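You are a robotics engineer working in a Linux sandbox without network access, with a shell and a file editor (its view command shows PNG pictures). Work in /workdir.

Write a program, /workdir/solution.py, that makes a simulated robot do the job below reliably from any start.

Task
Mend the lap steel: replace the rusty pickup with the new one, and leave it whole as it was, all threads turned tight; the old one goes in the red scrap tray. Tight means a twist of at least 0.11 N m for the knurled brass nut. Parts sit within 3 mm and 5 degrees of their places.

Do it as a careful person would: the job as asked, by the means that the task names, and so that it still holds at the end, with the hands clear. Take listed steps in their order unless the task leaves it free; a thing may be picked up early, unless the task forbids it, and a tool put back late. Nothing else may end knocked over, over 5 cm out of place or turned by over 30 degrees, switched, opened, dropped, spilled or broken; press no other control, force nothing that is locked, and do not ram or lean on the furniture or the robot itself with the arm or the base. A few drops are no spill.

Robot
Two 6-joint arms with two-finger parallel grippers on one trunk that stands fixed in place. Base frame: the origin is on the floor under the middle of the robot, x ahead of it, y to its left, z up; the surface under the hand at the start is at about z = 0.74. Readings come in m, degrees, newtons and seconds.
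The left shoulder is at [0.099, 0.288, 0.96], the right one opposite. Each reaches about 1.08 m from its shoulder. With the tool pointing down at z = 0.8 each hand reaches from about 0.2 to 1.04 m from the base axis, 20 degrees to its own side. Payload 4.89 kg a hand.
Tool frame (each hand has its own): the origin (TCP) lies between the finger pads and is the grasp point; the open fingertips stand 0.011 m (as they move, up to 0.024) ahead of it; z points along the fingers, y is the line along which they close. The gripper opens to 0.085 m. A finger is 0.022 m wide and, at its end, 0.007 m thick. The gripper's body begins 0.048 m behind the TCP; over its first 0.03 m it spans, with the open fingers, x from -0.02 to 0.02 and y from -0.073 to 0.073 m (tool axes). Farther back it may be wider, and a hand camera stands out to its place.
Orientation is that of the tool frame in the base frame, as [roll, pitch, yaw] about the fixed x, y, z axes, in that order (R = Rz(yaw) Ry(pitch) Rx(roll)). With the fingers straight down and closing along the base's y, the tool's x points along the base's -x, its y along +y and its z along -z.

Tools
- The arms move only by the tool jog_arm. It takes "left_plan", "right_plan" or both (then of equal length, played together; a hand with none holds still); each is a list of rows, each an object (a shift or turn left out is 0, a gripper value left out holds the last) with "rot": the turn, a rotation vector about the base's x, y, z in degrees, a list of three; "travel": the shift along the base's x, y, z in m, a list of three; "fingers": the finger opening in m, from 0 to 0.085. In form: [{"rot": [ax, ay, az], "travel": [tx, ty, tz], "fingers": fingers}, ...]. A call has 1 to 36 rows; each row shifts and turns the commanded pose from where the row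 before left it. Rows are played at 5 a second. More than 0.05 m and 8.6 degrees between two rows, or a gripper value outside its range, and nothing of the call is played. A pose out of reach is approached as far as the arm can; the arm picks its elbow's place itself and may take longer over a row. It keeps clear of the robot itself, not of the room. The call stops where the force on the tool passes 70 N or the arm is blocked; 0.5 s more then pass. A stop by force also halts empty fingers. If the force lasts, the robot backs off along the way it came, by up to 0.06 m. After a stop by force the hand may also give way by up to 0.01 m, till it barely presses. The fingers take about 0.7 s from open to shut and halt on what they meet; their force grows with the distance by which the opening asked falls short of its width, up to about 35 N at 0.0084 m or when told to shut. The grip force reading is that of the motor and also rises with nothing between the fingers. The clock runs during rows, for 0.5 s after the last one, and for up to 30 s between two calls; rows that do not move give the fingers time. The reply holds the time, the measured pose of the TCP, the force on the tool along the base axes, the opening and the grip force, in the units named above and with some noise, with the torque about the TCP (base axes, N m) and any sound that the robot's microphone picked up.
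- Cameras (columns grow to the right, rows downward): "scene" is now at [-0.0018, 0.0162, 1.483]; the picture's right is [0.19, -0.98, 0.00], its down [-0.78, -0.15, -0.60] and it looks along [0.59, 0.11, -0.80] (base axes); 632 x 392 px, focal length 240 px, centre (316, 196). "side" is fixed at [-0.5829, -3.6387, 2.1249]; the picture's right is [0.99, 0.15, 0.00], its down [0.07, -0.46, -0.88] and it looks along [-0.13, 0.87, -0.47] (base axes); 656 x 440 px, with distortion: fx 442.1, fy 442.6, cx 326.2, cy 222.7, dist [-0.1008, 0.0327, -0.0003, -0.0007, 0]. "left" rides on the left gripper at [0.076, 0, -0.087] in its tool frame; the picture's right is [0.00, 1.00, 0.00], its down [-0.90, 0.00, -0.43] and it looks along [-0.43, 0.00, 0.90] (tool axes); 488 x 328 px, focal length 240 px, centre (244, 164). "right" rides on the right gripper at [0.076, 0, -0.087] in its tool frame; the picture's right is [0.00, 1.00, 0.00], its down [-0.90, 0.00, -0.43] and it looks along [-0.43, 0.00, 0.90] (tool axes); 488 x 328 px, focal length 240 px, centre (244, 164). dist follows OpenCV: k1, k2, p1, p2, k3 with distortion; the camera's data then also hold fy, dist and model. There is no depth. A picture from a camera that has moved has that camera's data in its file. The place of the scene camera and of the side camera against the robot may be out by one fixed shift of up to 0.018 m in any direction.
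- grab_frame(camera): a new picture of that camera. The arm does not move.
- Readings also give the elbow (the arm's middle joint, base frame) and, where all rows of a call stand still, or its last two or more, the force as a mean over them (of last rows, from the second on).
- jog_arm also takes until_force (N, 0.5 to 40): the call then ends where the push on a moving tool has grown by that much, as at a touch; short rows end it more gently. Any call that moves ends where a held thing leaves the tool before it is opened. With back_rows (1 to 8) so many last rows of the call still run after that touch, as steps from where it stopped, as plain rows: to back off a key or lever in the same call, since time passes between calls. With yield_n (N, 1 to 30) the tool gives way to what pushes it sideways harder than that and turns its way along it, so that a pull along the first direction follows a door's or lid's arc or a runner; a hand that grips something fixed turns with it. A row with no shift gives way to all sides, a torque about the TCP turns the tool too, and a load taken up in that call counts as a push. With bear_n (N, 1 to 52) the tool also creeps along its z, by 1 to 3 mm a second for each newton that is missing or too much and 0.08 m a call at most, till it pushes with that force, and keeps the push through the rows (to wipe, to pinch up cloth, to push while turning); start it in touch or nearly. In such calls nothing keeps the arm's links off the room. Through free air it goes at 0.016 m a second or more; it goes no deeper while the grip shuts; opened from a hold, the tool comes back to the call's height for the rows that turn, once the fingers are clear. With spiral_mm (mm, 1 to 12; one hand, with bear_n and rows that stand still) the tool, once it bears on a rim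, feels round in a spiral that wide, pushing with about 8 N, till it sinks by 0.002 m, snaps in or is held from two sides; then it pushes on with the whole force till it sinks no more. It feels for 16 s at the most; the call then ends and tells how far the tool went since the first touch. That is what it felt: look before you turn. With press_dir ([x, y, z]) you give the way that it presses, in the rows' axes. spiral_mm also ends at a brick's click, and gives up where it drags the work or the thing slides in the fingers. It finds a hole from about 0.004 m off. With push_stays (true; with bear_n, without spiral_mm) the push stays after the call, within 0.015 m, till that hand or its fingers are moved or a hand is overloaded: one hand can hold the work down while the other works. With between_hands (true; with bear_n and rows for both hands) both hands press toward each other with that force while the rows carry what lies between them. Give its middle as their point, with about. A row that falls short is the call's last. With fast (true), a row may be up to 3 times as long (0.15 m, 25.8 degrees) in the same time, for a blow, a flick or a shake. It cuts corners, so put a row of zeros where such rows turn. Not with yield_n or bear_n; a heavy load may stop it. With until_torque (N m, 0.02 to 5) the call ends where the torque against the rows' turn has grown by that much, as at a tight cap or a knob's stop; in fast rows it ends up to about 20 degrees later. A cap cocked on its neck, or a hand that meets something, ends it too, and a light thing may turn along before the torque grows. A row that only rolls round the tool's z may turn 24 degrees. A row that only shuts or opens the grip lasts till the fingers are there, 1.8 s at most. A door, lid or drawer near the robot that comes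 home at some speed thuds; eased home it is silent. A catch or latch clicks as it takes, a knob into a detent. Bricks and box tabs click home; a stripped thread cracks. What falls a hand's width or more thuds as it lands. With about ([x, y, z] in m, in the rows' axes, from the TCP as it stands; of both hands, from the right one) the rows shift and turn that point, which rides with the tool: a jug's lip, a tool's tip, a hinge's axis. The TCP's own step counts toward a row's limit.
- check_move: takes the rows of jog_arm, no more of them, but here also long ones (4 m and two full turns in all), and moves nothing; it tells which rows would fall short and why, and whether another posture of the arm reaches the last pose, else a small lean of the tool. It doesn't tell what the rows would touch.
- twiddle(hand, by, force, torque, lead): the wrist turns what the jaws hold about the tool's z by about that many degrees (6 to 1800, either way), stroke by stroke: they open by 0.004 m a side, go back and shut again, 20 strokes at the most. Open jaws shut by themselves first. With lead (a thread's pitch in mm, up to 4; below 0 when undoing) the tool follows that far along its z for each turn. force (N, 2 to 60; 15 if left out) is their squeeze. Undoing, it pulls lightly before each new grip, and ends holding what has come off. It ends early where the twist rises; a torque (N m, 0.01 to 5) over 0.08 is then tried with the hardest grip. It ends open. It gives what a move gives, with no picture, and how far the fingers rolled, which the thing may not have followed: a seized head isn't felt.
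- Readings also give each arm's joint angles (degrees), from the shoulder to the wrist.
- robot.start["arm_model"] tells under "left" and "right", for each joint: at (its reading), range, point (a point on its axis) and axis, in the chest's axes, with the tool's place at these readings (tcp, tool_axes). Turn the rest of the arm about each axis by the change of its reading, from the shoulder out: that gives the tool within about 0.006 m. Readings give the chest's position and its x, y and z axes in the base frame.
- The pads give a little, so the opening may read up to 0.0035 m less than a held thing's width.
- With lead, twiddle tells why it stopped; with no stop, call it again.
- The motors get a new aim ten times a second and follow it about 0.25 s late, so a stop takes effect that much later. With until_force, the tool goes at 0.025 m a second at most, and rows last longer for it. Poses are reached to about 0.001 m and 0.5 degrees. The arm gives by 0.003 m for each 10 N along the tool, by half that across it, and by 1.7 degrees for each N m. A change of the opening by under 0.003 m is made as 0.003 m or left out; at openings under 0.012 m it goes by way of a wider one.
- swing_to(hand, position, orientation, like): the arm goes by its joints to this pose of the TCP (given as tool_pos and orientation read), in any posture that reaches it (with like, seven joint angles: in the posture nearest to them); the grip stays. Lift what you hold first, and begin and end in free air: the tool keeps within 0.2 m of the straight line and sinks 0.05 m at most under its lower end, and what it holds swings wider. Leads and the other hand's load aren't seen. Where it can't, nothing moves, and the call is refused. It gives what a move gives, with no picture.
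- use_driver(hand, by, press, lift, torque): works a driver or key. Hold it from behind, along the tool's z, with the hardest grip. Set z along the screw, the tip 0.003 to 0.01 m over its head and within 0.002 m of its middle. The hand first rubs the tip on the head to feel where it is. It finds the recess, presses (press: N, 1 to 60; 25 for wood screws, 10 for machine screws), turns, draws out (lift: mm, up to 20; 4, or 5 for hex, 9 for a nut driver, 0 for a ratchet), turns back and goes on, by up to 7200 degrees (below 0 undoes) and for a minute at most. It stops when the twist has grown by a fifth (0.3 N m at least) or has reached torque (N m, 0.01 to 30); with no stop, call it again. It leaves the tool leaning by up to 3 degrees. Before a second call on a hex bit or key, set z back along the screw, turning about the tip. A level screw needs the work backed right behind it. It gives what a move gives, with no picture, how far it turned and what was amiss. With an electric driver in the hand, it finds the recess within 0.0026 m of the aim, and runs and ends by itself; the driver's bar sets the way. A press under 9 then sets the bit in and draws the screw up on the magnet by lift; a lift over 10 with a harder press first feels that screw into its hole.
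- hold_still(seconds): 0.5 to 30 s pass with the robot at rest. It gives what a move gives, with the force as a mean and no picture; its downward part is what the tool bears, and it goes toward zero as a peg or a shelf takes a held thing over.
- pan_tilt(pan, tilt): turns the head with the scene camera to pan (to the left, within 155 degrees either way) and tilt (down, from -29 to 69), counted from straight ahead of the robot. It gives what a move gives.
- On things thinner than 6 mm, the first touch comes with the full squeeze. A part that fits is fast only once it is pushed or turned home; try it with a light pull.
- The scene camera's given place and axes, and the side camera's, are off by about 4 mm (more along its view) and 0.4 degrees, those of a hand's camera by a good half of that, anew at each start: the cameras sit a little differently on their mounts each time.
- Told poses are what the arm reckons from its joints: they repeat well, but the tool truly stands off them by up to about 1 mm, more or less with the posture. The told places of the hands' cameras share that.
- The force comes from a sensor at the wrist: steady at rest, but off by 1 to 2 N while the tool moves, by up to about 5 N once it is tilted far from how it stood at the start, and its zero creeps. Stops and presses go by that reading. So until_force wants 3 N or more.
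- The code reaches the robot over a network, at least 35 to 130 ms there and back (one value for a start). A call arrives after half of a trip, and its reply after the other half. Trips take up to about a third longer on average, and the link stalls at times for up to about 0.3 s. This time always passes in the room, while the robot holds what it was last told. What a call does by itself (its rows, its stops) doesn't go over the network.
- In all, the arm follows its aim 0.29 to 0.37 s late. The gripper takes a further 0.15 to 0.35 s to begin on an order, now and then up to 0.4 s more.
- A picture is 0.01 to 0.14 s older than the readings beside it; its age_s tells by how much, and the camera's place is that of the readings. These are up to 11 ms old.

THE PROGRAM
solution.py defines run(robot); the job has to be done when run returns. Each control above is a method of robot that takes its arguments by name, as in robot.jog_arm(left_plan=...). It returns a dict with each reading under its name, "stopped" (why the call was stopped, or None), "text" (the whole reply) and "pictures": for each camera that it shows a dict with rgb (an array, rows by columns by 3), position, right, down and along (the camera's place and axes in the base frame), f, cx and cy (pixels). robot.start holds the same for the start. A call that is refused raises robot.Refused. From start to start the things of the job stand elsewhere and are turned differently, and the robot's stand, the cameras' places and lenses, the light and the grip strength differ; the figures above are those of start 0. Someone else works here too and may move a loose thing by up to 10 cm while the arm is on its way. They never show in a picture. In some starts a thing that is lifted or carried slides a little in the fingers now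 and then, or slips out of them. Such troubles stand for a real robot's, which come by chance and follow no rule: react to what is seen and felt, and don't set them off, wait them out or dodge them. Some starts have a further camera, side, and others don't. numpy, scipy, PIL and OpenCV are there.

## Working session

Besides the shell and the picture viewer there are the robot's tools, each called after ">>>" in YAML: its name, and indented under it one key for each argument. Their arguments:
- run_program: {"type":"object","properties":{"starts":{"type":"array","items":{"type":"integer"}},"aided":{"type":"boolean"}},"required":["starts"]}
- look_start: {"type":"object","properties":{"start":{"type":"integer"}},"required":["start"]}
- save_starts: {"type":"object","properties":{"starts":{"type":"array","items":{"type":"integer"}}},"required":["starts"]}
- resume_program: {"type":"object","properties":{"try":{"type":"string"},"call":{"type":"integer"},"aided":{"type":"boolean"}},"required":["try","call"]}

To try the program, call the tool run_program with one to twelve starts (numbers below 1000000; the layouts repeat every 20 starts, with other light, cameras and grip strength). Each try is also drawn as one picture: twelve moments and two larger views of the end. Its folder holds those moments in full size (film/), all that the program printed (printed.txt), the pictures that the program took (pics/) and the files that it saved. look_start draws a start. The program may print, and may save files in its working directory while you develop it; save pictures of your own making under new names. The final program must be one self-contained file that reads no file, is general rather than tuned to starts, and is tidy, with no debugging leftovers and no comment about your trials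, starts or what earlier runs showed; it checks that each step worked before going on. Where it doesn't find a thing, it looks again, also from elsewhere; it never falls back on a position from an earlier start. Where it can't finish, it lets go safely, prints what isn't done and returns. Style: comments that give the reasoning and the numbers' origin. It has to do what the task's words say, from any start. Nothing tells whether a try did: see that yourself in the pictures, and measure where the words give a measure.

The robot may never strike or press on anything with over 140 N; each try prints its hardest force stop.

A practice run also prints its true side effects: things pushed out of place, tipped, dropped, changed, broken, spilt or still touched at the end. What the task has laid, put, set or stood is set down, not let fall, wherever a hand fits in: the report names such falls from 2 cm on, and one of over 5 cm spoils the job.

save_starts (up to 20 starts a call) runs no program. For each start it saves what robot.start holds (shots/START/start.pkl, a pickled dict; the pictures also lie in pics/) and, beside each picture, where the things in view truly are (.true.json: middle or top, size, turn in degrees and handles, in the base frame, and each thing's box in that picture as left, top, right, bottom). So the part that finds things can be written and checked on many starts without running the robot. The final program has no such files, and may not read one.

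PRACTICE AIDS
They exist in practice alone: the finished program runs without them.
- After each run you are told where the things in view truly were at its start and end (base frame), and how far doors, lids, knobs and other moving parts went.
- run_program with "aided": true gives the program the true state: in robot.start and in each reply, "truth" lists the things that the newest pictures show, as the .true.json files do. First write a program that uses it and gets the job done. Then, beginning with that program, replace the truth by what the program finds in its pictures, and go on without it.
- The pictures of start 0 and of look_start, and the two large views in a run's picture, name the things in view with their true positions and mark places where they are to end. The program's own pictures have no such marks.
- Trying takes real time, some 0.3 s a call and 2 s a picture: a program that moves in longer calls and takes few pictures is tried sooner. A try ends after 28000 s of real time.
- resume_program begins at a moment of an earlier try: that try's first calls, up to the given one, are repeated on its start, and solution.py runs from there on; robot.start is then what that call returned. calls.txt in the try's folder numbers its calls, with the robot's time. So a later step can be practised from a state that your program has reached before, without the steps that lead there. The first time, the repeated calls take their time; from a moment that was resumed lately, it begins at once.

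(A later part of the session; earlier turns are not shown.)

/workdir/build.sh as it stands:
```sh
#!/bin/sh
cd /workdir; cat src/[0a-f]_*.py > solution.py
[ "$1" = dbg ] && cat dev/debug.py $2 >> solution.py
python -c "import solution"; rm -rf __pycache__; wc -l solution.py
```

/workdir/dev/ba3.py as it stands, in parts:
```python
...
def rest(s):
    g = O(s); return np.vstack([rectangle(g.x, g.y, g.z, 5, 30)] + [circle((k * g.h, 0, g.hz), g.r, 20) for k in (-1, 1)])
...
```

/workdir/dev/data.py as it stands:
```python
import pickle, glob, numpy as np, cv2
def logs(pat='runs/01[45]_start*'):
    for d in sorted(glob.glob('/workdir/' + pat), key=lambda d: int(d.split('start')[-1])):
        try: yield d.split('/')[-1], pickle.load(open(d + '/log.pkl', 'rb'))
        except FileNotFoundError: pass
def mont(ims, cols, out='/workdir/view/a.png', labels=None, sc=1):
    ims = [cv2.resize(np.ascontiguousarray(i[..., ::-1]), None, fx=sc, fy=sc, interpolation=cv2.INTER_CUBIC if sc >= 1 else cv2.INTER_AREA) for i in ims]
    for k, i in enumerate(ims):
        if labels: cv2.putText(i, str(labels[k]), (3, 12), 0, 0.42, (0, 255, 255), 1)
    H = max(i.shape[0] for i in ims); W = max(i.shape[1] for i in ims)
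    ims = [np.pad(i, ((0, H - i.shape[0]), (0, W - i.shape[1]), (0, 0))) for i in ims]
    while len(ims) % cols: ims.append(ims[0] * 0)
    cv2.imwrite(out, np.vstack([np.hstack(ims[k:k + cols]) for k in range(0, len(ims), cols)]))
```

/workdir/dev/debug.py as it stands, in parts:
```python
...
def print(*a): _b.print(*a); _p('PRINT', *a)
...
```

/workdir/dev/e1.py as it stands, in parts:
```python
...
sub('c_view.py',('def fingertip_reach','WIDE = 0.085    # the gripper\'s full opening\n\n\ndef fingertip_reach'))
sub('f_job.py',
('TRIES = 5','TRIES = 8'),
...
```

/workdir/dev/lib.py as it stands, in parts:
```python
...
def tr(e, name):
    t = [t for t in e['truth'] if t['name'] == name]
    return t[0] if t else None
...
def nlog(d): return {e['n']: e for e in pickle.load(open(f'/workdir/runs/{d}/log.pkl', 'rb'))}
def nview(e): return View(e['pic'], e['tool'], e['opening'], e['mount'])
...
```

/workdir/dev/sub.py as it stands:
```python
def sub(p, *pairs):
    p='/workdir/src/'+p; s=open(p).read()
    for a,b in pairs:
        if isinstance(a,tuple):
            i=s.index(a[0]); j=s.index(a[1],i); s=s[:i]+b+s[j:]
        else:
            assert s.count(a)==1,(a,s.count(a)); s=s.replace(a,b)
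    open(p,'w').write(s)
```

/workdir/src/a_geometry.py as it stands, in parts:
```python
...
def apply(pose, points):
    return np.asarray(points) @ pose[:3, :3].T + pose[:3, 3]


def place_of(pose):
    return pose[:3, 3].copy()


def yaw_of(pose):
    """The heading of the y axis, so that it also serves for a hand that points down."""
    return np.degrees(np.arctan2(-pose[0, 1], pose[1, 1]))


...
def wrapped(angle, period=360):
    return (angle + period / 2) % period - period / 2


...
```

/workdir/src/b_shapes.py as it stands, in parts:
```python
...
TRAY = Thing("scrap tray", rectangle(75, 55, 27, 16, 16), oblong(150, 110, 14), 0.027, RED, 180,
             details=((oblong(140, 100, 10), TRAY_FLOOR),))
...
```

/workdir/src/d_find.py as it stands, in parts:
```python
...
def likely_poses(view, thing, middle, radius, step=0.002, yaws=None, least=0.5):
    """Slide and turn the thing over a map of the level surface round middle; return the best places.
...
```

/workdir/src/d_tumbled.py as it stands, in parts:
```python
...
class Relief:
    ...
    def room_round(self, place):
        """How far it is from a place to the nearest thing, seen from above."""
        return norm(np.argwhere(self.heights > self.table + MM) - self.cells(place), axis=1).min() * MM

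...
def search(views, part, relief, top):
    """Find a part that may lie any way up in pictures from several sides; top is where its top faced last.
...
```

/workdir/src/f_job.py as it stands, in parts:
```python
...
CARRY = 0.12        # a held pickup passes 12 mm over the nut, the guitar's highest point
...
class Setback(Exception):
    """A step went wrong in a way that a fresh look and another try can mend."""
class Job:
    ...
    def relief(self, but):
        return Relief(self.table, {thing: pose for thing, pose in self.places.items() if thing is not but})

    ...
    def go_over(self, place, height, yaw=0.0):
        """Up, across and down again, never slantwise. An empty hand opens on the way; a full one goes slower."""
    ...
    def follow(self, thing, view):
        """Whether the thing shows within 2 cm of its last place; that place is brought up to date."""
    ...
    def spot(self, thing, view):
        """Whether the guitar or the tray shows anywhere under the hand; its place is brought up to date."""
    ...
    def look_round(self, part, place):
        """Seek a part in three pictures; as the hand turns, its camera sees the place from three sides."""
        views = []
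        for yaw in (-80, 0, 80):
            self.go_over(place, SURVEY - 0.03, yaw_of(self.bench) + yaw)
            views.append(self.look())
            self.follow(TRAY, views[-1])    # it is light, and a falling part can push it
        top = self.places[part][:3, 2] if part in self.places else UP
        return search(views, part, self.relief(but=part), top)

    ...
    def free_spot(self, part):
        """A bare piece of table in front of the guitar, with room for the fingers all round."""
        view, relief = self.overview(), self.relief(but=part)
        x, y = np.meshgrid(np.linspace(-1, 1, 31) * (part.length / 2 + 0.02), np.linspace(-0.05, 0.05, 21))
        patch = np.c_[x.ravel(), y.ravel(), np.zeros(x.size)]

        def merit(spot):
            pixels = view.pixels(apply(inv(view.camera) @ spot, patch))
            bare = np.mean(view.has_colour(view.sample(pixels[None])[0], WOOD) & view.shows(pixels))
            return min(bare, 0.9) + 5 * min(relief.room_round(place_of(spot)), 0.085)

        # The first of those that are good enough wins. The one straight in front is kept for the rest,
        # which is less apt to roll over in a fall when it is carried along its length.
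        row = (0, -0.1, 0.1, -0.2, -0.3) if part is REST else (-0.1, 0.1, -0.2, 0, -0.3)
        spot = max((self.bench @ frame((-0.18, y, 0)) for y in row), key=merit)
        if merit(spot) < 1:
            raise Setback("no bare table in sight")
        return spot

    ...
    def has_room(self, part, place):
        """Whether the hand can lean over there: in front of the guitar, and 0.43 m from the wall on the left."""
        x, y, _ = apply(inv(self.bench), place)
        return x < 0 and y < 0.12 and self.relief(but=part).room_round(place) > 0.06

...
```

```bash
cd /workdir && sed -n '/^#165 /,/^#365 /p' runs/032_start24/out.txt | grep -E '^(>>|<<|PRINT|INJ|   TRUE)' | grep -v '^>> grasp_of' | cut -c1-150 | head -90
```

```text
>> hand_over hand rest [0.494, -0.1003, 0.7441]
>> find hand rest
>> look_round hand rest [0.494, -0.1003, 0.7441]
<< look_round [492.4, -98.9, 739.7] yaw 0.1 tilt 2.8 0.973989898989899
   TRUE ([493.0, -100.0, 745.0], 'bench', [-181.0, -199.0, 5.0], -90.0, 0) err [-0.6, 0.9, -0.5]
<< find [492.4, -99.1, 739.4] yaw 0.1 tilt 0.0
<< grasp_of Grasp([492.4, -99.1, 766.1] yaw 0.1 tilt 180.0 open 36.0 depth 7.0 plain True)
>> take_hold hand rest 0.036000000000000004
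>> free_spot hand rest
<< free_spot [494.3, -200.6, 739.6] yaw 0.1 tilt 0.0
>> lower_to [494.3, -200.6, 739.6] yaw 0.1 tilt 0.0 0.012
PRINT Setback in 'take the hand rest off': the hand rest slipped out of the fingers.
>> pick hand rest
>> find hand rest
>> look_round hand rest [0.4946, -0.2015, 0.8141]
<< look_round [494.4, -201.7, 739.9] yaw -0.0 tilt 1.8 0.9823232323232324
   TRUE ([495.0, -202.0, 745.0], 'bench', [-179.0, -301.0, 5.0], -90.0, 0) err [-0.6, 0.2, -0.4]
<< find [494.4, -201.8, 739.4] yaw -0.0 tilt 0.0
<< grasp_of Grasp([494.4, -201.8, 766.1] yaw -0.0 tilt 180.0 open 36.0 depth 7.0 plain True)
>> take_hold hand rest 0.03599999999999999
>> free_spot hand rest
<< free_spot [494.1, -100.6, 739.6] yaw 0.1 tilt 0.0
>> lower_to [494.1, -100.6, 739.6] yaw 0.1 tilt 0.0 0.012
>> height_over [494.1, -100.6, 739.6] yaw 0.1 tilt 0.0
<< height_over -0.0003308956705965673
<< lower_to -0.0003308956705965673
>> release [494.1, -100.6, 739.6] yaw 0.1 tilt 0.0
>> attempt put the rusty pickup in the scrap tray
>> pick rusty pickup
>> find rusty pickup
<< grasp_of Grasp([673.9, 100.0, 802.6] yaw 0.0 tilt 180.0 open 48.0 depth 8.0 plain True)
<< find [673.8, 100.2, 765.7] yaw 0.3 tilt 0.0
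<< grasp_of Grasp([673.8, 100.2, 802.6] yaw 0.3 tilt 180.0 open 48.0 depth 7.8 plain True)
>> take_hold rusty pickup 0.0480000042347095
INJECT rusty pickup 5
PRINT Setback in 'put the rusty pickup in the scrap tray': the rusty pickup slipped out of the fingers.
>> pick rusty pickup
>> find rusty pickup
>> look_round rusty pickup [0.7387, 0.2648, 0.8232]
<< look_round [713.7, 203.2, 775.9] yaw 0.4 tilt 1.2 1.0
   TRUE ([714.0, 203.0, 787.0], 'bench', [40.0, 103.0, 47.0], -90.0, 0) err [-0.4, 0.0, -0.4]
<< find [713.7, 203.2, 775.9] yaw 0.4 tilt 1.2
<< grasp_of Grasp([713.6, 203.0, 811.2] yaw 0.4 tilt 180.0 open 48.4 depth 9.0 plain True)
>> take_hold rusty pickup 0.04842628634172712
INJECT rusty pickup 6
PRINT Setback in 'put the rusty pickup in the scrap tray': the rusty pickup slipped out of the fingers.
>> pick rusty pickup
>> find rusty pickup
>> look_round rusty pickup [0.7529, 0.3243, 0.8238]
<< look_round [751.4, 302.3, 743.4] yaw -7.9 tilt 0.1 0.9924242424242425
   TRUE ([752.0, 302.0, 755.0], 'bench', [78.0, 202.0, 15.0], -98.0, 0) err [-0.6, 0.3, -0.9]
<< find [751.4, 302.3, 743.3] yaw -7.9 tilt 0.0
<< grasp_of Grasp([751.4, 302.3, 779.0] yaw -7.9 tilt 180.0 open 48.0 depth 9.0 plain True)
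>> take_hold rusty pickup 0.04800000000000003
PRINT Setback in 'put the rusty pickup in the scrap tray': the rusty pickup slipped out of the fingers.
>> pick rusty pickup
>> find rusty pickup
>> look_round rusty pickup [0.7507, 0.3019, 0.7578]
<< look_round [751.4, 303.0, 743.2] yaw -7.1 tilt 0.6 0.9810606060606061
   TRUE ([752.0, 303.0, 755.0], 'bench', [78.0, 203.0, 15.0], -97.0, 0) err [-0.6, -0.1, -1.0]
<< find [751.4, 302.9, 743.2] yaw -7.1 tilt 0.0
<< grasp_of Grasp([727.1, 306.0, 778.9] yaw -7.1 tilt 180.0 open 48.0 depth 9.0 plain False)
>> take_hold rusty pickup 0.04800000000000003
>> lay_out rusty pickup
>> free_spot rusty pickup
<< free_spot [494.2, -200.2, 739.9] yaw 0.0 tilt 0.0
>> let_down rusty pickup [0.4942, -0.2002, 0.7399] [0.0, 0.0, 0.0] yaw -0.1 tilt 179.9
>> find rusty pickup
>> look_round rusty pickup [0.4942, -0.2002, 0.7394]
<< look_round [494.3, -200.8, 739.7] yaw -0.1 tilt 0.2 1.0
   TRUE ([495.0, -201.0, 751.0], 'bench', [-179.0, -301.0, 11.0], -90.0, 0) err [-0.6, 0.2, -0.6]
<< find [494.4, -200.8, 739.4] yaw -0.1 tilt 0.0
<< grasp_of Grasp([494.4, -200.8, 775.1] yaw -0.1 tilt 180.0 open 48.0 depth 9.0 plain True)
>> take_hold rusty pickup 0.04800000000000003
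PRINT Setback in 'put the rusty pickup in the scrap tray': the rusty pickup slipped out of the fingers.
>> pick rusty pickup
>> find rusty pickup
>> look_round rusty pickup [0.4942, -0.2002, 0.8224]
<< look_round [484.2, -159.8, 739.2] yaw 96.0 tilt 0.6 0.9962121212121212
   TRUE ([485.0, -161.0, 751.0], 'bench', [-189.0, -261.0, 11.0], -174.0, 0) err [-0.9, 1.2, -1.0]
<< find [484.1, -159.8, 739.4] yaw 96.0 tilt 0.0
<< grasp_of Grasp([484.1, -159.8, 775.1] yaw -84.0 tilt 180.0 open 48.0 depth 9.0 plain True)
>> take_hold rusty pickup 0.04800000000000003
```

```bash
cd /workdir/dev && cat > p.py <<'E'
from sub import sub
sub('f_job.py',
('''        return x < 0 and y < 0.12 and self.relief(but=part).room_round(place) > 0.06''',
 '''        return x < 0 and y < 0.12 and self.relief(but=part).room_round(place) > max(0.06, part.length / 2 + 0.01)'''))
E
python p.py; cd ..; ./build.sh dbg
```

```text
1490 solution.py
```

>>> run_program:
  starts: [32,33,34,35,36,37,38,39,40,41,42,43]

```text
start 32: the program ran to its end; ended at 657 s after 241 calls; force stops 0; side effects: none; picture: runs/033_start32/film.png
truly, at the start (base frame, m): new pickup middle [0.43, 0.158, 0.751], turned -63.0 degrees; hand rest middle [0.575, 0.05, 0.796], turned -90.0 degrees; knurled brass nut middle [0.517, 0.05, 0.806], turned -90.0 degrees; rusty pickup middle [0.575, 0.05, 0.777], turned -90.0 degrees; scrap top [0.655, 0.275, 0.744], turned -90.0 degrees; red scrap tray middle [0.655, 0.275, 0.754], turned -90.0 degrees; lap steel guitar middle [0.575, -0.161, 0.774], turned -90.0 degrees; leaflet middle [0.858, -0.121, 0.873], turned -89.0 degrees
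truly, at the end (base frame, m): new pickup middle [0.573, 0.05, 0.777], turned -89.0 degrees; hand rest middle [0.574, 0.05, 0.796], turned -90.0 degrees; knurled brass nut middle [0.515, 0.05, 0.806], turned -100.0 degrees; rusty pickup middle [0.653, 0.276, 0.755], turned -93.0 degrees; scrap top [0.655, 0.275, 0.744], turned -90.0 degrees; lap steel guitar middle [0.574, -0.161, 0.774], turned -90.0 degrees; red scrap tray middle [0.655, 0.275, 0.754], turned -90.0 degrees; leaflet middle [0.858, -0.121, 0.873], turned -89.0 degrees; yellow plug middle [0.461, -0.701, 0.746], turned -90.0 degrees; yellow lead middle [0.33, -0.728, 0.743]; yellow plug middle [0.461, -0.755, 0.746], turned -90.0 degrees
The nut took a twist of 0.24 N m.
The lap steel is mended, and the rusty pickup lies in the scrap tray.

start 33: the program ran to its end; ended at 702 s after 274 calls; force stops 0; side effects: none; picture: runs/033_start33/film.png
truly, at the start (base frame, m): new pickup middle [0.376, 0.308, 0.751], turned 139.0 degrees; hand rest middle [0.575, 0.15, 0.796], turned -90.0 degrees; knurled brass nut middle [0.517, 0.15, 0.806], turned -90.0 degrees; rusty pickup middle [0.575, 0.15, 0.777], turned -90.0 degrees; scrap top [0.655, 0.375, 0.744], turned -90.0 degrees; lap steel guitar middle [0.575, -0.061, 0.774], turned -90.0 degrees; leaflet middle [0.848, 0.152, 0.873], turned -91.0 degrees; red scrap tray middle [0.655, 0.375, 0.754], turned -90.0 degrees
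truly, at the end (base frame, m): new pickup middle [0.574, 0.15, 0.777], turned 90.0 degrees; hand rest middle [0.574, 0.149, 0.796], turned -90.0 degrees; knurled brass nut middle [0.516, 0.15, 0.806], turned -118.0 degrees; rusty pickup middle [0.657, 0.374, 0.755], turned -90.0 degrees; scrap top [0.655, 0.375, 0.744], turned -90.0 degrees; lap steel guitar middle [0.574, -0.061, 0.774], turned -90.0 degrees; red scrap tray middle [0.655, 0.375, 0.754], turned -90.0 degrees; leaflet middle [0.848, 0.152, 0.873], turned -91.0 degrees; yellow plug middle [0.461, -0.601, 0.746], turned -90.0 degrees; yellow plug middle [0.461, -0.655, 0.746], turned -90.0 degrees; yellow lead middle [0.33, -0.628, 0.743]; red plug middle [0.461, -0.717, 0.746], turned -90.0 degrees
Setback in 'fit the new pickup': the new pickup is no longer where it was.
Setback in 'fit the new pickup': the new pickup slipped out of the fingers.
The nut took a twist of 0.22 N m.
The lap steel is mended, and the rusty pickup lies in the scrap tray.

start 34: the program ran to its end; ended at 685 s after 252 calls; force stops 0; side effects: none; picture: runs/033_start34/film.png
truly, at the start (base frame, m): new pickup middle [0.503, 0.232, 0.751], turned -166.0 degrees; hand rest middle [0.575, 0.05, 0.796], turned -90.0 degrees; knurled brass nut middle [0.517, 0.05, 0.806], turned -90.0 degrees; rusty pickup middle [0.575, 0.05, 0.777], turned -90.0 degrees; scrap top [0.655, 0.275, 0.744], turned -90.0 degrees; lap steel guitar middle [0.575, -0.161, 0.774], turned -90.0 degrees; red scrap tray middle [0.655, 0.275, 0.754], turned -90.0 degrees; leaflet middle [0.867, 0.081, 0.873], turned -92.0 degrees
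truly, at the end (base frame, m): new pickup middle [0.573, 0.05, 0.777], turned -90.0 degrees; hand rest middle [0.573, 0.049, 0.796], turned -90.0 degrees; knurled brass nut middle [0.516, 0.05, 0.806], turned -114.0 degrees; rusty pickup middle [0.653, 0.273, 0.755], turned -93.0 degrees; scrap top [0.655, 0.275, 0.744], turned -90.0 degrees; lap steel guitar middle [0.574, -0.161, 0.774], turned -90.0 degrees; red scrap tray middle [0.655, 0.275, 0.754], turned -90.0 degrees; leaflet middle [0.867, 0.081, 0.873], turned -92.0 degrees; yellow plug middle [0.461, -0.701, 0.746], turned -90.0 degrees; yellow lead middle [0.33, -0.728, 0.743]; yellow plug middle [0.461, -0.755, 0.746], turned -90.0 degrees
The nut took a twist of 0.28 N m.
The lap steel is mended, and the rusty pickup lies in the scrap tray.

start 35: the program ran to its end; ended at 804 s after 334 calls; force stops 0; side effects: none; picture: runs/033_start35/film.png
truly, at the start (base frame, m): new pickup middle [0.392, 0.18, 0.751], turned -94.0 degrees; hand rest middle [0.575, 0.05, 0.796], turned -90.0 degrees; knurled brass nut middle [0.517, 0.05, 0.806], turned -90.0 degrees; rusty pickup middle [0.575, 0.05, 0.777], turned -90.0 degrees; scrap top [0.655, 0.275, 0.744], turned -90.0 degrees; lap steel guitar middle [0.575, -0.161, 0.774], turned -90.0 degrees; red scrap tray middle [0.655, 0.275, 0.754], turned -90.0 degrees; leaflet middle [0.774, -0.082, 0.873], turned -92.0 degrees
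truly, at the end (base frame, m): new pickup middle [0.574, 0.05, 0.777], turned -90.0 degrees; hand rest middle [0.574, 0.05, 0.796], turned -90.0 degrees; knurled brass nut middle [0.516, 0.05, 0.806], turned -91.0 degrees; rusty pickup middle [0.655, 0.275, 0.755], turned -93.0 degrees; scrap top [0.655, 0.275, 0.744], turned -90.0 degrees; lap steel guitar middle [0.574, -0.161, 0.774], turned -90.0 degrees; leaflet middle [0.774, -0.082, 0.873], turned -92.0 degrees; red scrap tray middle [0.655, 0.275, 0.754], turned -90.0 degrees; yellow plug middle [0.461, -0.701, 0.746], turned -90.0 degrees; yellow lead middle [0.33, -0.728, 0.743]; yellow plug middle [0.461, -0.755, 0.746], turned -90.0 degrees
Setback in 'take the nut off': the brass nut slipped out of the fingers.
Setback in 'put the hand rest back': the hand rest slipped out of the fingers.
Setback in 'put the hand rest back': the hand rest slipped out of the fingers.
The nut took a twist of 0.17 N m.
The lap steel is mended, and the rusty pickup lies in the scrap tray.

start 36: the program ran to its end; ended at 668 s after 261 calls; force stops 0; side effects: none; picture: runs/033_start36/film.png
truly, at the start (base frame, m): new pickup middle [0.444, 0.244, 0.751], turned 144.0 degrees; hand rest middle [0.575, 0.05, 0.796], turned -90.0 degrees; knurled brass nut middle [0.517, 0.05, 0.806], turned -90.0 degrees; rusty pickup middle [0.575, 0.05, 0.777], turned -90.0 degrees; scrap top [0.655, 0.275, 0.744], turned -90.0 degrees; red scrap tray middle [0.655, 0.275, 0.754], turned -90.0 degrees; lap steel guitar middle [0.575, -0.161, 0.774], turned -90.0 degrees; leaflet middle [0.819, -0.04, 0.873], turned -93.0 degrees
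truly, at the end (base frame, m): new pickup middle [0.575, 0.05, 0.777], turned 90.0 degrees; hand rest middle [0.574, 0.05, 0.796], turned -90.0 degrees; knurled brass nut middle [0.516, 0.05, 0.806], turned -118.0 degrees; rusty pickup middle [0.655, 0.275, 0.755], turned -93.0 degrees; scrap top [0.655, 0.275, 0.744], turned -90.0 degrees; lap steel guitar middle [0.575, -0.161, 0.774], turned -90.0 degrees; leaflet middle [0.819, -0.04, 0.873], turned -93.0 degrees; red scrap tray middle [0.655, 0.275, 0.754], turned -90.0 degrees; yellow plug middle [0.461, -0.701, 0.746], turned -90.0 degrees; yellow lead middle [0.33, -0.728, 0.743]; yellow plug middle [0.461, -0.755, 0.746], turned -90.0 degrees
Setback in 'fit the new pickup': the new pickup is no longer where it was.
The nut took a twist of 0.20 N m.
The lap steel is mended, and the rusty pickup lies in the scrap tray.

start 37: the program ran to its end; ended at 708 s after 289 calls; force stops 0; side effects: none; picture: runs/033_start37/film.png
truly, at the start (base frame, m): new pickup middle [0.476, 0.273, 0.751], turned -22.0 degrees; hand rest middle [0.575, 0.05, 0.796], turned -90.0 degrees; knurled brass nut middle [0.517, 0.05, 0.806], turned -90.0 degrees; rusty pickup middle [0.575, 0.05, 0.777], turned -90.0 degrees; scrap top [0.655, 0.275, 0.744], turned -90.0 degrees; lap steel guitar middle [0.575, -0.161, 0.774], turned -90.0 degrees; leaflet middle [0.823, -0.135, 0.873], turned -90.0 degrees; red scrap tray middle [0.655, 0.275, 0.754], turned -90.0 degrees
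truly, at the end (base frame, m): new pickup middle [0.574, 0.049, 0.777], turned -90.0 degrees; hand rest middle [0.574, 0.049, 0.796], turned -90.0 degrees; knurled brass nut middle [0.516, 0.05, 0.806], turned -109.0 degrees; rusty pickup middle [0.655, 0.275, 0.755], turned -93.0 degrees; scrap top [0.655, 0.275, 0.744], turned -90.0 degrees; lap steel guitar middle [0.574, -0.161, 0.774], turned -90.0 degrees; red scrap tray middle [0.655, 0.275, 0.754], turned -90.0 degrees; leaflet middle [0.823, -0.135, 0.873], turned -90.0 degrees; yellow plug middle [0.461, -0.701, 0.746], turned -90.0 degrees; yellow lead middle [0.33, -0.728, 0.743]; yellow plug middle [0.461, -0.755, 0.746], turned -90.0 degrees
Setback in 'put the rusty pickup in the scrap tray': the rusty pickup slipped out of the fingers.
Setback in 'fit the new pickup': the new pickup is no longer where it was.
The nut took a twist of 0.23 N m.
The lap steel is mended, and the rusty pickup lies in the scrap tray.

start 38: the program ran to its end; ended at 649 s after 247 calls; force stops 0; side effects: none; picture: runs/033_start38/film.png
truly, at the start (base frame, m): new pickup middle [0.547, 0.256, 0.751], turned -62.0 degrees; hand rest middle [0.675, 0.05, 0.796], turned -90.0 degrees; knurled brass nut middle [0.617, 0.05, 0.806], turned -90.0 degrees; rusty pickup middle [0.675, 0.05, 0.777], turned -90.0 degrees; scrap top [0.755, 0.275, 0.744], turned -90.0 degrees; lap steel guitar middle [0.675, -0.161, 0.774], turned -90.0 degrees; red scrap tray middle [0.755, 0.275, 0.754], turned -90.0 degrees; leaflet middle [0.973, -0.125, 0.873], turned -90.0 degrees
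truly, at the end (base frame, m): new pickup middle [0.674, 0.05, 0.777], turned -90.0 degrees; hand rest middle [0.674, 0.05, 0.796], turned -90.0 degrees; knurled brass nut middle [0.616, 0.05, 0.806], turned -146.0 degrees; rusty pickup middle [0.756, 0.275, 0.755], turned -93.0 degrees; scrap top [0.755, 0.275, 0.744], turned -90.0 degrees; lap steel guitar middle [0.674, -0.16, 0.774], turned -90.0 degrees; red scrap tray middle [0.755, 0.275, 0.754], turned -90.0 degrees; leaflet middle [0.973, -0.125, 0.873], turned -90.0 degrees; yellow lead middle [0.43, -0.728, 0.743]; yellow plug middle [0.561, -0.701, 0.746], turned -90.0 degrees
The nut took a twist of 0.31 N m.
The lap steel is mended, and the rusty pickup lies in the scrap tray.

start 39: the program ran to its end; ended at 665 s after 249 calls; force stops 0; side effects: none; picture: runs/033_start39/film.png
truly, at the start (base frame, m): new pickup middle [0.32, 0.037, 0.751], turned 61.0 degrees; hand rest middle [0.575, 0.1, 0.796], turned -90.0 degrees; knurled brass nut middle [0.517, 0.1, 0.806], turned -90.0 degrees; rusty pickup middle [0.575, 0.1, 0.777], turned -90.0 degrees; scrap top [0.655, 0.325, 0.744], turned -90.0 degrees; lap steel guitar middle [0.575, -0.111, 0.774], turned -90.0 degrees; red scrap tray middle [0.655, 0.325, 0.754], turned -90.0 degrees; leaflet middle [0.867, 0.021, 0.873], turned -93.0 degrees
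truly, at the end (base frame, m): new pickup middle [0.574, 0.1, 0.777], turned 90.0 degrees; hand rest middle [0.574, 0.1, 0.796], turned -90.0 degrees; knurled brass nut middle [0.516, 0.1, 0.806], turned -113.0 degrees; rusty pickup middle [0.653, 0.326, 0.755], turned -93.0 degrees; scrap top [0.655, 0.325, 0.744], turned -90.0 degrees; lap steel guitar middle [0.574, -0.11, 0.774], turned -90.0 degrees; red scrap tray middle [0.655, 0.325, 0.754], turned -90.0 degrees; leaflet middle [0.867, 0.021, 0.873], turned -93.0 degrees; yellow plug middle [0.461, -0.651, 0.746], turned -90.0 degrees; yellow lead middle [0.33, -0.678, 0.743]; yellow plug middle [0.461, -0.705, 0.746], turned -90.0 degrees
The nut took a twist of 0.27 N m.
The lap steel is mended, and the rusty pickup lies in the scrap tray.

start 40: the program ran to its end; ended at 665 s after 245 calls; force stops 0; side effects: none; picture: runs/033_start40/film.png
truly, at the start (base frame, m): new pickup middle [0.399, 0.273, 0.751], turned 42.0 degrees; hand rest middle [0.575, 0.05, 0.796], turned -90.0 degrees; knurled brass nut middle [0.517, 0.05, 0.806], turned -90.0 degrees; rusty pickup middle [0.575, 0.05, 0.777], turned -90.0 degrees; scrap top [0.655, 0.275, 0.744], turned -90.0 degrees; leaflet middle [0.805, -0.073, 0.873], turned -82.0 degrees; lap steel guitar middle [0.575, -0.161, 0.774], turned -90.0 degrees; red scrap tray middle [0.655, 0.275, 0.754], turned -90.0 degrees
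truly, at the end (base frame, m): new pickup middle [0.574, 0.05, 0.777], turned 90.0 degrees; hand rest middle [0.574, 0.049, 0.796], turned -90.0 degrees; knurled brass nut middle [0.516, 0.05, 0.806], turned -105.0 degrees; rusty pickup middle [0.654, 0.275, 0.755], turned -87.0 degrees; scrap top [0.655, 0.275, 0.744], turned -90.0 degrees; lap steel guitar middle [0.575, -0.161, 0.774], turned -90.0 degrees; leaflet middle [0.805, -0.073, 0.873], turned -82.0 degrees; red scrap tray middle [0.655, 0.275, 0.754], turned -90.0 degrees; yellow plug middle [0.461, -0.701, 0.746], turned -90.0 degrees; yellow lead middle [0.33, -0.728, 0.743]; yellow plug middle [0.461, -0.755, 0.746], turned -90.0 degrees
The nut took a twist of 0.20 N m.
The lap steel is mended, and the rusty pickup lies in the scrap tray.

start 41: the program ran to its end; ended at 631 s after 247 calls; force stops 0; side effects: none; picture: runs/033_start41/film.png
truly, at the start (base frame, m): new pickup middle [0.359, -0.031, 0.751], turned 55.0 degrees; hand rest middle [0.575, 0.05, 0.796], turned -90.0 degrees; knurled brass nut middle [0.517, 0.05, 0.806], turned -90.0 degrees; rusty pickup middle [0.575, 0.05, 0.777], turned -90.0 degrees; scrap top [0.655, 0.275, 0.744], turned -90.0 degrees; lap steel guitar middle [0.575, -0.161, 0.774], turned -90.0 degrees; red scrap tray middle [0.655, 0.275, 0.754], turned -90.0 degrees; leaflet middle [0.819, -0.086, 0.873], turned -105.0 degrees
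truly, at the end (base frame, m): new pickup middle [0.574, 0.05, 0.777], turned 90.0 degrees; hand rest middle [0.574, 0.05, 0.796], turned -90.0 degrees; knurled brass nut middle [0.516, 0.05, 0.806], turned -112.0 degrees; rusty pickup middle [0.656, 0.275, 0.755], turned -93.0 degrees; scrap top [0.655, 0.275, 0.744], turned -90.0 degrees; lap steel guitar middle [0.574, -0.161, 0.774], turned -90.0 degrees; red scrap tray middle [0.655, 0.275, 0.754], turned -90.0 degrees; leaflet middle [0.819, -0.086, 0.873], turned -105.0 degrees; yellow plug middle [0.461, -0.701, 0.746], turned -90.0 degrees; yellow lead middle [0.33, -0.728, 0.743]; yellow plug middle [0.461, -0.755, 0.746], turned -90.0 degrees
The nut took a twist of 0.30 N m.
The lap steel is mended, and the rusty pickup lies in the scrap tray.

start 42: the program ran to its end; ended at 759 s after 296 calls; force stops 0; side effects: none; picture: runs/033_start42/film.png
truly, at the start (base frame, m): new pickup middle [0.463, 0.233, 0.751], turned -166.0 degrees; hand rest middle [0.625, 0.05, 0.796], turned -90.0 degrees; knurled brass nut middle [0.567, 0.05, 0.806], turned -90.0 degrees; rusty pickup middle [0.625, 0.05, 0.777], turned -90.0 degrees; scrap top [0.705, 0.275, 0.744], turned -90.0 degrees; lap steel guitar middle [0.625, -0.161, 0.774], turned -90.0 degrees; leaflet middle [0.886, -0.051, 0.873], turned -84.0 degrees; red scrap tray middle [0.705, 0.275, 0.754], turned -90.0 degrees
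truly, at the end (base frame, m): new pickup middle [0.624, 0.05, 0.777], turned -90.0 degrees; hand rest middle [0.623, 0.05, 0.796], turned -90.0 degrees; knurled brass nut middle [0.566, 0.05, 0.806], turned -101.0 degrees; rusty pickup middle [0.705, 0.275, 0.755], turned -93.0 degrees; scrap top [0.705, 0.275, 0.744], turned -90.0 degrees; lap steel guitar middle [0.624, -0.161, 0.774], turned -90.0 degrees; red scrap tray middle [0.705, 0.275, 0.754], turned -90.0 degrees; leaflet middle [0.886, -0.051, 0.873], turned -84.0 degrees; yellow plug middle [0.511, -0.701, 0.746], turned -90.0 degrees; yellow lead middle [0.38, -0.728, 0.743]
Setback in 'fit the new pickup': the new pickup is no longer where it was.
Setback in 'put the hand rest back': the hand rest slipped out of the fingers.
The nut took a twist of 0.20 N m.
The lap steel is mended, and the rusty pickup lies in the scrap tray.

start 43: the program ran to its end; ended at 663 s after 266 calls; force stops 0; side effects: none; picture: runs/033_start43/film.png
truly, at the start (base frame, m): new pickup middle [0.524, 0.294, 0.751], turned -155.0 degrees; hand rest middle [0.675, 0.05, 0.796], turned -90.0 degrees; knurled brass nut middle [0.617, 0.05, 0.806], turned -90.0 degrees; rusty pickup middle [0.675, 0.05, 0.777], turned -90.0 degrees; scrap top [0.755, 0.275, 0.744], turned -90.0 degrees; lap steel guitar middle [0.675, -0.161, 0.774], turned -90.0 degrees; red scrap tray middle [0.755, 0.275, 0.754], turned -90.0 degrees; leaflet middle [0.936, -0.064, 0.873], turned -83.0 degrees
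truly, at the end (base frame, m): new pickup middle [0.674, 0.05, 0.777], turned -90.0 degrees; hand rest middle [0.674, 0.05, 0.796], turned -90.0 degrees; knurled brass nut middle [0.616, 0.05, 0.806], turned -112.0 degrees; rusty pickup middle [0.755, 0.276, 0.755], turned -93.0 degrees; scrap top [0.755, 0.275, 0.744], turned -90.0 degrees; lap steel guitar middle [0.675, -0.161, 0.774], turned -90.0 degrees; red scrap tray middle [0.755, 0.275, 0.754], turned -90.0 degrees; leaflet middle [0.936, -0.064, 0.873], turned -83.0 degrees; yellow lead middle [0.43, -0.728, 0.743]; yellow plug middle [0.561, -0.701, 0.746], turned -90.0 degrees
Setback in 'take the hand rest off': the hand rest slipped out of the fingers.
The nut took a twist of 0.27 N m.
The lap steel is mended, and the rusty pickup lies in the scrap tray.
```

```bash
cd /workdir; python dev/rep.py 033
```

```text
033_start32 pickup [-0.1, 0.3, 0.4] 0.3 | rest [0.5, 0.1, -0.2] 0.0 | nut [-0.7, -0.1, 5.5] 0.2 spirals 0 nofit 2 minq 0.68 g 42.4
033_start33 pickup [0.1, 0.5, 0.2] -0.2 | rest [0.5, 0.2, -0.2] 0.2 | nut [-0.4, 0.3, 5.9] 0.0 spirals 0 nofit 11 minq 0.81 g 28.3
033_start34 pickup [0.1, 0.5, -0.2] 0.2 | rest [-0.4, -0.4, -0.6] -0.1 | nut [-1.0, 0.1, 6.0] -0.1 spirals 0 nofit 0 minq 0.79 g 45.5
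033_start35 pickup [0.7, 0.1, 9.0] -0.1 | rest [0.2, -0.4, -0.1] 0.2 | nut [-0.5, 0.1, 5.8] -0.1 spirals 1 nofit 11 minq 0.78 g 20.6
033_start36 pickup [0.3, 0.2, 0.0] 0.2 | rest [0.6, 0.4, -0.1] -0.2 | nut [-0.3, 0.1, 6.1] -0.2 spirals 0 nofit 2 minq 0.66 g 25.5
033_start37 pickup [-0.1, -0.1, -0.4] -0.2 | rest [-0.1, -0.2, -0.2] -0.2 | nut [-0.3, 0.3, 5.6] -0.1 spirals 0 nofit 5 minq 0.75 g 33.7
033_start38 pickup [-0.3, 0.1, 0.7] -0.2 | rest [-0.3, -0.3, -0.2] -0.2 | nut [-1.6, 0.4, 6.2] 0.1 spirals 0 nofit 0 minq 0.7 g 33.4
033_start39 pickup [0.0, -0.2, 0.3] 0.0 | rest [0.2, -0.3, 0.1] -0.1 | nut [-0.5, -0.1, 5.5] 0.2 spirals 0 nofit 3 minq 0.77 g 34.6
033_start40 pickup [0.5, 0.1, -0.5] -0.1 | rest [-0.3, -0.2, -0.8] -0.1 | nut [-0.1, 0.3, 6.0] 0.3 spirals 0 nofit 1 minq 0.62 g 35.6
033_start41 pickup [-0.1, 0.2, -0.1] 0.2 | rest [0.0, -0.2, -0.7] -0.2 | nut [-0.3, 0.0, 5.8] -0.0 spirals 0 nofit 3 minq 0.78 g 35.7
033_start42 pickup [0.3, 0.1, 0.0] 0.2 | rest [-0.2, -0.1, -0.1] -0.2 | nut [-0.5, 0.0, 5.8] -0.1 spirals 0 nofit 9 minq 0.62 g 30.5
033_start43 pickup [0.1, 0.1, 0.1] 0.2 | rest [-0.4, -0.3, -0.1] -0.2 | nut [-0.4, 0.2, 6.1] -0.1 spirals 0 nofit 2 minq 0.7 g 26.6
```

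```bash
cd /workdir && for s in 35 36 40 42; do echo == $s; sed -n '/attempt tighten/,/attempt check/p' runs/033_start$s/out.txt | python -c "
import sys,re
o=[]
for l in sys.stdin:
    m=re.search(r'o=\[.*?, .*?, (\S+)\] F=(\[.*?\]) T=\[.*?, .*?, (\S+)\] w=(\S+) g=(\S+)',l)
    if m: o.append(f'{(float(m[1])+360)%360-180:.0f}:{m[3]}/{float(m[4])*1000:.1f}')
print(' '.join(o))"; grep twiddle runs/033_start$s/out.txt | sed 's/ p=.*T=/ T=/' | cut -c1-220 | tail -2; done; for s in 40 42 36 32; do grep -n -B3 -E 'FIT.*q=0\.(6[0-9]|70) \[' runs/033_start$s/out.txt | grep -E 'FIT|>>' | cut -c1-170; done
```

```text
== 35
0:0.0/85.1 0:0.0/34.0 0:-0.01/34.0 30:0.02/34.0 30:0.02/34.0 30:0.02/34.0 30:0.0/34.0 30:0.02/19.3 28:0.09/19.3 24:0.11/19.3 22:0.12/19.3 19:0.14/19.3 16:0.19/19.3 13:0.15/19.6 10:0.18/19.6 7:0.12/20.0 4:0.1/20.0 1:0.11/20.0 -2:0.09/20.0 -6:0.07/20.0 -9:0.04/19.6 -12:0.0/19.6 -15:0.0/19.3 -18:0.12/18.7 -20:0.14/19.3 -23:0.18/19.6 -26:0.12/19.6 -29:0.13/20.0 -32:0.15/20.0 -36:0.1/20.0 -39:0.07/20.0 -42:0.08/20.0 -45:0.03/19.6 -48:0.03/19.6 -51:-0.01/19.3 -54:0.06/19.3 -56:0.16/19.3 -59:0.19/19.3 -60:0.0/33.7
#274 twiddle {'by': 1800, 'force': 15, 'torque': 0.08, 'lead': 1.0} t=721.8 T=[0.02, -0.07, -0.02] w=0.0292 g=0.0  900.0  
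#275 twiddle {'by': 1800, 'force': 15, 'torque': 0.08, 'lead': 1.0} t=742.4 T=[0.0, -0.03, -0.01] w=0.0292 g=0.0  0.0 the twist at the wrist rose to the torque asked for 
== 36
0:-0.01/85.3 0:-0.01/33.8 0:0.0/33.8 30:-0.01/33.8 30:-0.01/33.8 30:-0.01/33.8 30:-0.01/33.8 30:0.01/19.1 28:0.15/19.1 25:0.16/19.1 22:0.2/19.1 19:0.18/19.4 16:0.13/19.4 13:0.1/20.2 12:-0.01/33.8
#225 twiddle {'by': 1800, 'force': 15, 'torque': 0.08, 'lead': 1.0} t=561.3 T=[0.01, 0.03, -0.01] w=0.0292 g=0.0  1080.0  
#226 twiddle {'by': 1800, 'force': 15, 'torque': 0.08, 'lead': 1.0} t=629.2 T=[0.08, 0.07, -0.02] w=0.0295 g=0.1  847.0 the twist at the wrist rose to the torque asked for 
== 40
-0:0.04/85.1 -0:0.04/33.8 -0:0.04/33.8 30:0.03/33.8 30:0.04/33.8 30:0.03/19.8 28:0.07/19.8 24:0.01/19.4 22:0.12/19.4 18:0.1/19.4 15:0.14/19.4 13:0.17/19.4 10:0.15/18.6 7:0.19/19.4 4:0.22/19.4 1:0.26/19.4 0:0.04/34.6
#207 twiddle {'by': 1800, 'force': 15, 'torque': 0.08, 'lead': 1.0} t=605.3 T=[-0.03, 0.0, 0.03] w=0.0296 g=0.1  900.0  
#208 twiddle {'by': 1800, 'force': 15, 'torque': 0.08, 'lead': 1.0} t=625.9 T=[-0.03, 0.03, 0.03] w=0.0304 g=0.1  1.0 the twist at the wrist rose to the torque asked for 
== 42
0:-0.01/85.2 0:-0.02/34.0 0:0.0/34.0 30:-0.03/34.0 30:0.01/34.0 30:-0.01/19.6 27:0.06/19.2 25:0.06/19.2 22:0.09/19.2 18:0.09/19.2 16:0.14/19.2 13:0.15/18.8 10:0.16/19.2 6:0.22/19.2 4:0.2/19.2 3:-0.01/34.4
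#259 twiddle {'by': 1800, 'force': 15, 'torque': 0.08, 'lead': 1.0} t=700.9 T=[-0.03, -0.02, -0.01] w=0.0304 g=0.0  900.0  
#260 twiddle {'by': 1800, 'force': 15, 'torque': 0.08, 'lead': 1.0} t=721.7 T=[-0.12, -0.11, -0.02] w=0.0292 g=0.1  9.0 the twist at the wrist rose to the torque asked for 
31-   FIT scrap tray lying q=0.73 [632.6, 276.4, 739.7] yaw 89.5 tilt 0.0 
34:   FIT scrap tray lying q=0.62 [637.6, 275.6, 739.6] yaw 89.8 tilt 0.0 
28:   FIT scrap tray lying q=0.65 [703.1, 277.2, 739.7] yaw 90.6 tilt 0.0 
31-   FIT scrap tray lying q=0.90 [702.9, 276.0, 739.7] yaw 90.5 tilt 0.0 
34:   FIT scrap tray lying q=0.62 [703.1, 273.7, 739.8] yaw 90.1 tilt 0.0 
229-   FIT scrap tray lying q=0.60 None 
232:   FIT scrap tray lying q=0.65 [707.5, 274.5, 739.6] yaw 90.0 tilt 0.0 
235:   FIT scrap tray lying q=0.62 [703.0, 273.2, 739.7] yaw 90.4 tilt 0.0 
314-   FIT lap steel lying q=0.97 [573.8, 50.8, 740.0] yaw 0.2 tilt 0.0 
315:   FIT hand rest gripped q=0.66 [573.8, 50.5, 832.2] yaw 0.3 tilt 0.1 | hand [0.1, 0.1, 28.4] yaw 0.0 tilt 180.0
28-   FIT scrap tray lying q=0.47 None 
31:   FIT scrap tray lying q=0.68 [652.8, 272.7, 739.9] yaw 90.6 tilt 0.0 
```

View /workdir/runs/033_start35/film.png

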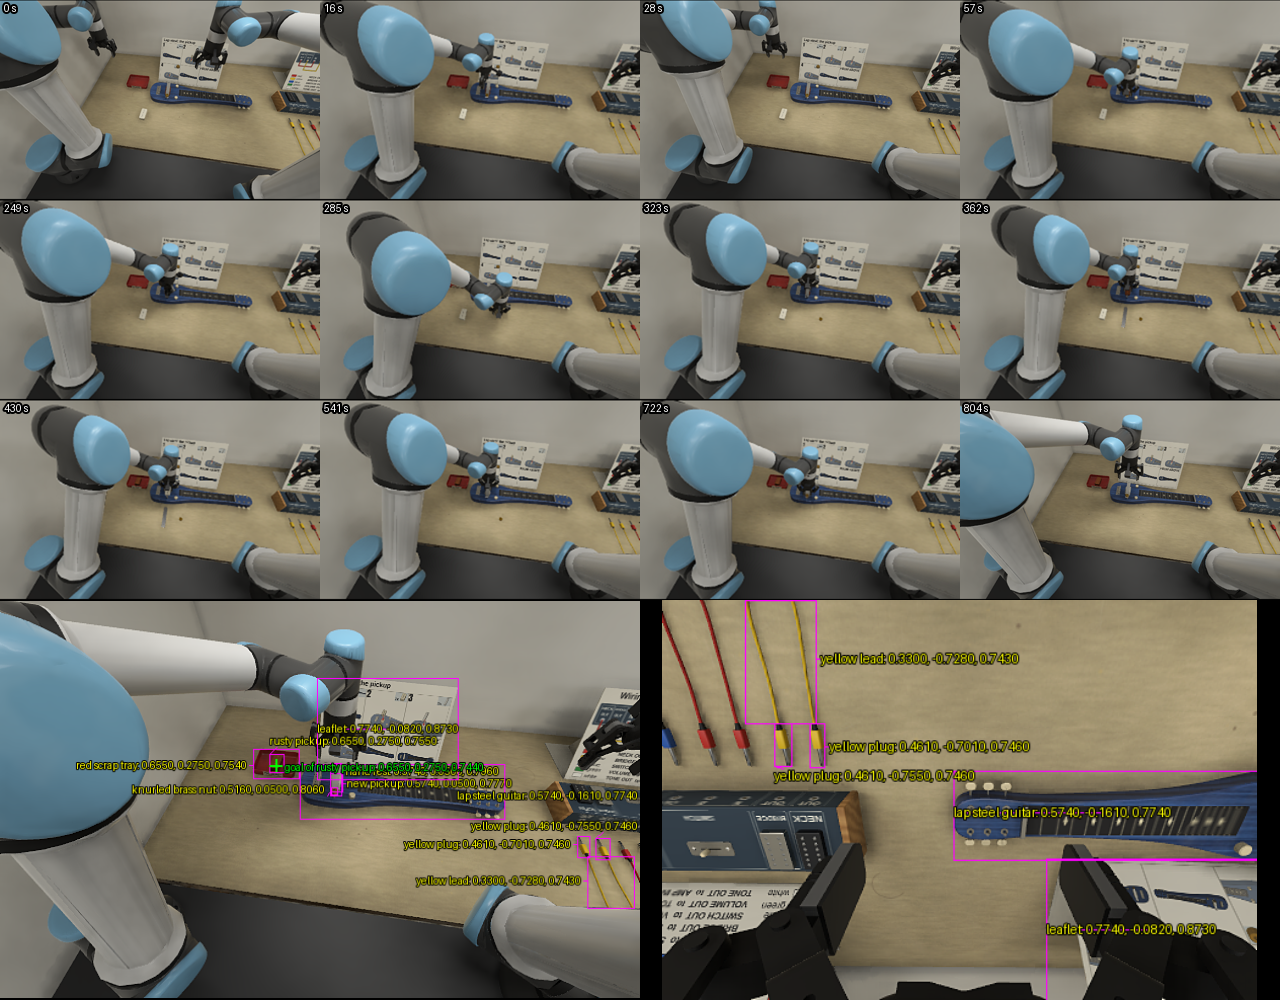

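```bash
cd /workdir/dev && cat > p.py <<'E'
from sub import sub
sub('f_job.py',
('''            self.follow(TRAY, views[-1])    # it is light, and a falling part can push it
''','''        if norm((place - place_of(self.places[TRAY]))[:2]) < 0.12:
            self.spot(TRAY, views[1])       # it is light, and a falling part can push it
'''),
('''        # The first of those that are good enough wins. The one straight in front is kept for the rest,
        # which is less apt to roll over in a fall when it is carried along its length.
''','''        # The first of those that are good enough wins; the one straight in front is kept for the long rest.
'''))
E
python p.py; cat > exp_giveup.py <<'E'

def _no(s, part):
    s.go_over(place_of(s.places[TRAY]), CARRY, yaw_of(s.bench)); raise Setback('test')
Job.scrap = _no
E
cd ..; ./build.sh dbg dev/exp_giveup.py; cd dev; cat > t_tray.py <<'E'
from lib import *
import os
E=[]
for d in sorted(glob.glob('/workdir/runs/03[02]_start*')+glob.glob('/workdir/runs/029_start*')):
    L=nlog(os.path.basename(d))
    for n,e in L.items():
        if 'places' not in e or TRAY.name not in e['places'] or abs(e['tool'][2,3]-.93)>.004 or abs(wrapped(yaw_of(e['tool'])))>10: continue
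        t=tr(e,'red scrap tray')
        if not t or norm((e['tool'][:3,3]-t['centre'])[:2])>.13: continue
        v=nview(e); under=np.array([*apply(v.tool,(0.02,0,0))[:2],.74]); P=likely_poses(v,TRAY,under,0.18,least=0.8)
        print(d[-11:],n,(e['tool'][:2,3]-t['centre'][:2])*1000,P and ((P[0][:2,3]-t['centre'][:2])*1000, round(wrapped(yaw_of(P[0])-t['yaw'],180))))
E
python t_tray.py
```

```text
1494 solution.py
029_start10 265 [  4.3 -87.6] (array([-1.7 , -1.63]), 3)
029_start10 279 [  1.8 -90. ] (array([-2.2 , -2.14]), 0)
029_start10 417 [-6.8 -6.9] (array([1.2, 1.1]), -2)
029_start10 436 [  7.1 -45.7] (array([1.1 , 2.37]), -2)
029_start10 442 [ 4.3 52.9] (array([ 2.3, -3.1]), 1)
029_start10 454 [-9.3 38.6] (array([ 4.7 , -3.37]), -2)
029_start10 484 [-5.1 47.3] (array([ 4.9 , -4.63]), -2)
029_start10 490 [ 6.6 93.6] (array([ 6.6 , -4.47]), -2)
029_start11 24 [-124.9   -3.7] (array([-0.9 ,  0.33]), 0)
029_start11 125 [-26.5 -74.4] (array([-0.5, -0.4]), 0)
/029_start4 148 [ -41.6 -112.4] (array([ 0.4, -2.4]), -3)
/029_start5 130 [ -5.9 -18.8] (array([0.1 , 1.03]), 0)
/029_start5 136 [-11.4 -98.6] (array([ 0.6 , -0.57]), -3)
030_start14 145 [-28.5 -78.7] (array([-0.5 , -0.73]), 3)
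030_start16 148 [-21.5 -57.2] (array([-1.5 , -1.41]), -3)
030_start17 150 [-1.4  0.4] (array([-1.4,  0.3]), 0)
030_start17 213 [-95.3  36.1] (array([0.7 , 2.07]), 3)
032_start16 153 [-1.2 -2.2] (array([-1.2 , -0.23]), 0)
032_start24 267 [-16.5 -59.7] (array([-0.5,  0.3]), 0)
032_start24 287 [-1.4 -0.4] (array([-1.4 , -0.54]), 3)
032_start24 306 [ -4.3 -23.9] (array([-2.3 ,  0.03]), 0)
```

>>> run_program:
  starts: [1]
  aided: true

```text
start 1: the program ran to its end; ended at 349 s after 129 calls; force stops 0; side effects: none; picture: runs/034_start1/film.png
truly, at the start (base frame, m): new pickup middle [0.359, -0.031, 0.751], turned 55.0 degrees; hand rest middle [0.575, 0.05, 0.796], turned -90.0 degrees; knurled brass nut middle [0.517, 0.05, 0.806], turned -90.0 degrees; rusty pickup middle [0.575, 0.05, 0.777], turned -90.0 degrees; scrap top [0.655, 0.275, 0.744], turned -90.0 degrees; red scrap tray middle [0.655, 0.275, 0.754], turned -90.0 degrees; lap steel guitar middle [0.575, -0.161, 0.774], turned -90.0 degrees; leaflet middle [0.819, -0.086, 0.873], turned -105.0 degrees
truly, at the end (base frame, m): new pickup middle [0.359, -0.031, 0.751], turned 55.0 degrees; hand rest middle [0.394, -0.15, 0.745], turned -90.0 degrees; knurled brass nut middle [0.395, 0.15, 0.745], turned -98.0 degrees; rusty pickup middle [0.394, -0.25, 0.751], turned -90.0 degrees; scrap top [0.655, 0.275, 0.744], turned -90.0 degrees; lap steel guitar middle [0.575, -0.161, 0.774], turned -90.0 degrees; yellow plug middle [0.461, -0.701, 0.746], turned -90.0 degrees; yellow lead middle [0.33, -0.728, 0.743]; yellow plug middle [0.461, -0.755, 0.746], turned -90.0 degrees
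Setback in 'put the rusty pickup in the scrap tray': test.
Setback in 'put the rusty pickup in the scrap tray': test.
Setback in 'put the rusty pickup in the scrap tray': test.
Setback in 'put the rusty pickup in the scrap tray': test.
Setback in 'put the rusty pickup in the scrap tray': test.
Setback in 'put the rusty pickup in the scrap tray': test.
Setback in 'put the rusty pickup in the scrap tray': test.
Setback in 'put the rusty pickup in the scrap tray': test.
Setback in 'put the rusty pickup in the scrap tray': test.
Setback in 'put the rusty pickup in the scrap tray': test.
Setback in 'put the rusty pickup in the scrap tray': test.
Setback in 'put the rusty pickup in the scrap tray': test.
Stopped: 12 tries came to nothing. Not done: put the rusty pickup in the scrap tray; fit the new pickup; put the hand rest back; run the nut down; tighten the nut; check the whole.
```

```bash
cd /workdir && ./build.sh dbg dev/exp_torture.py
```

```text
1522 solution.py
```

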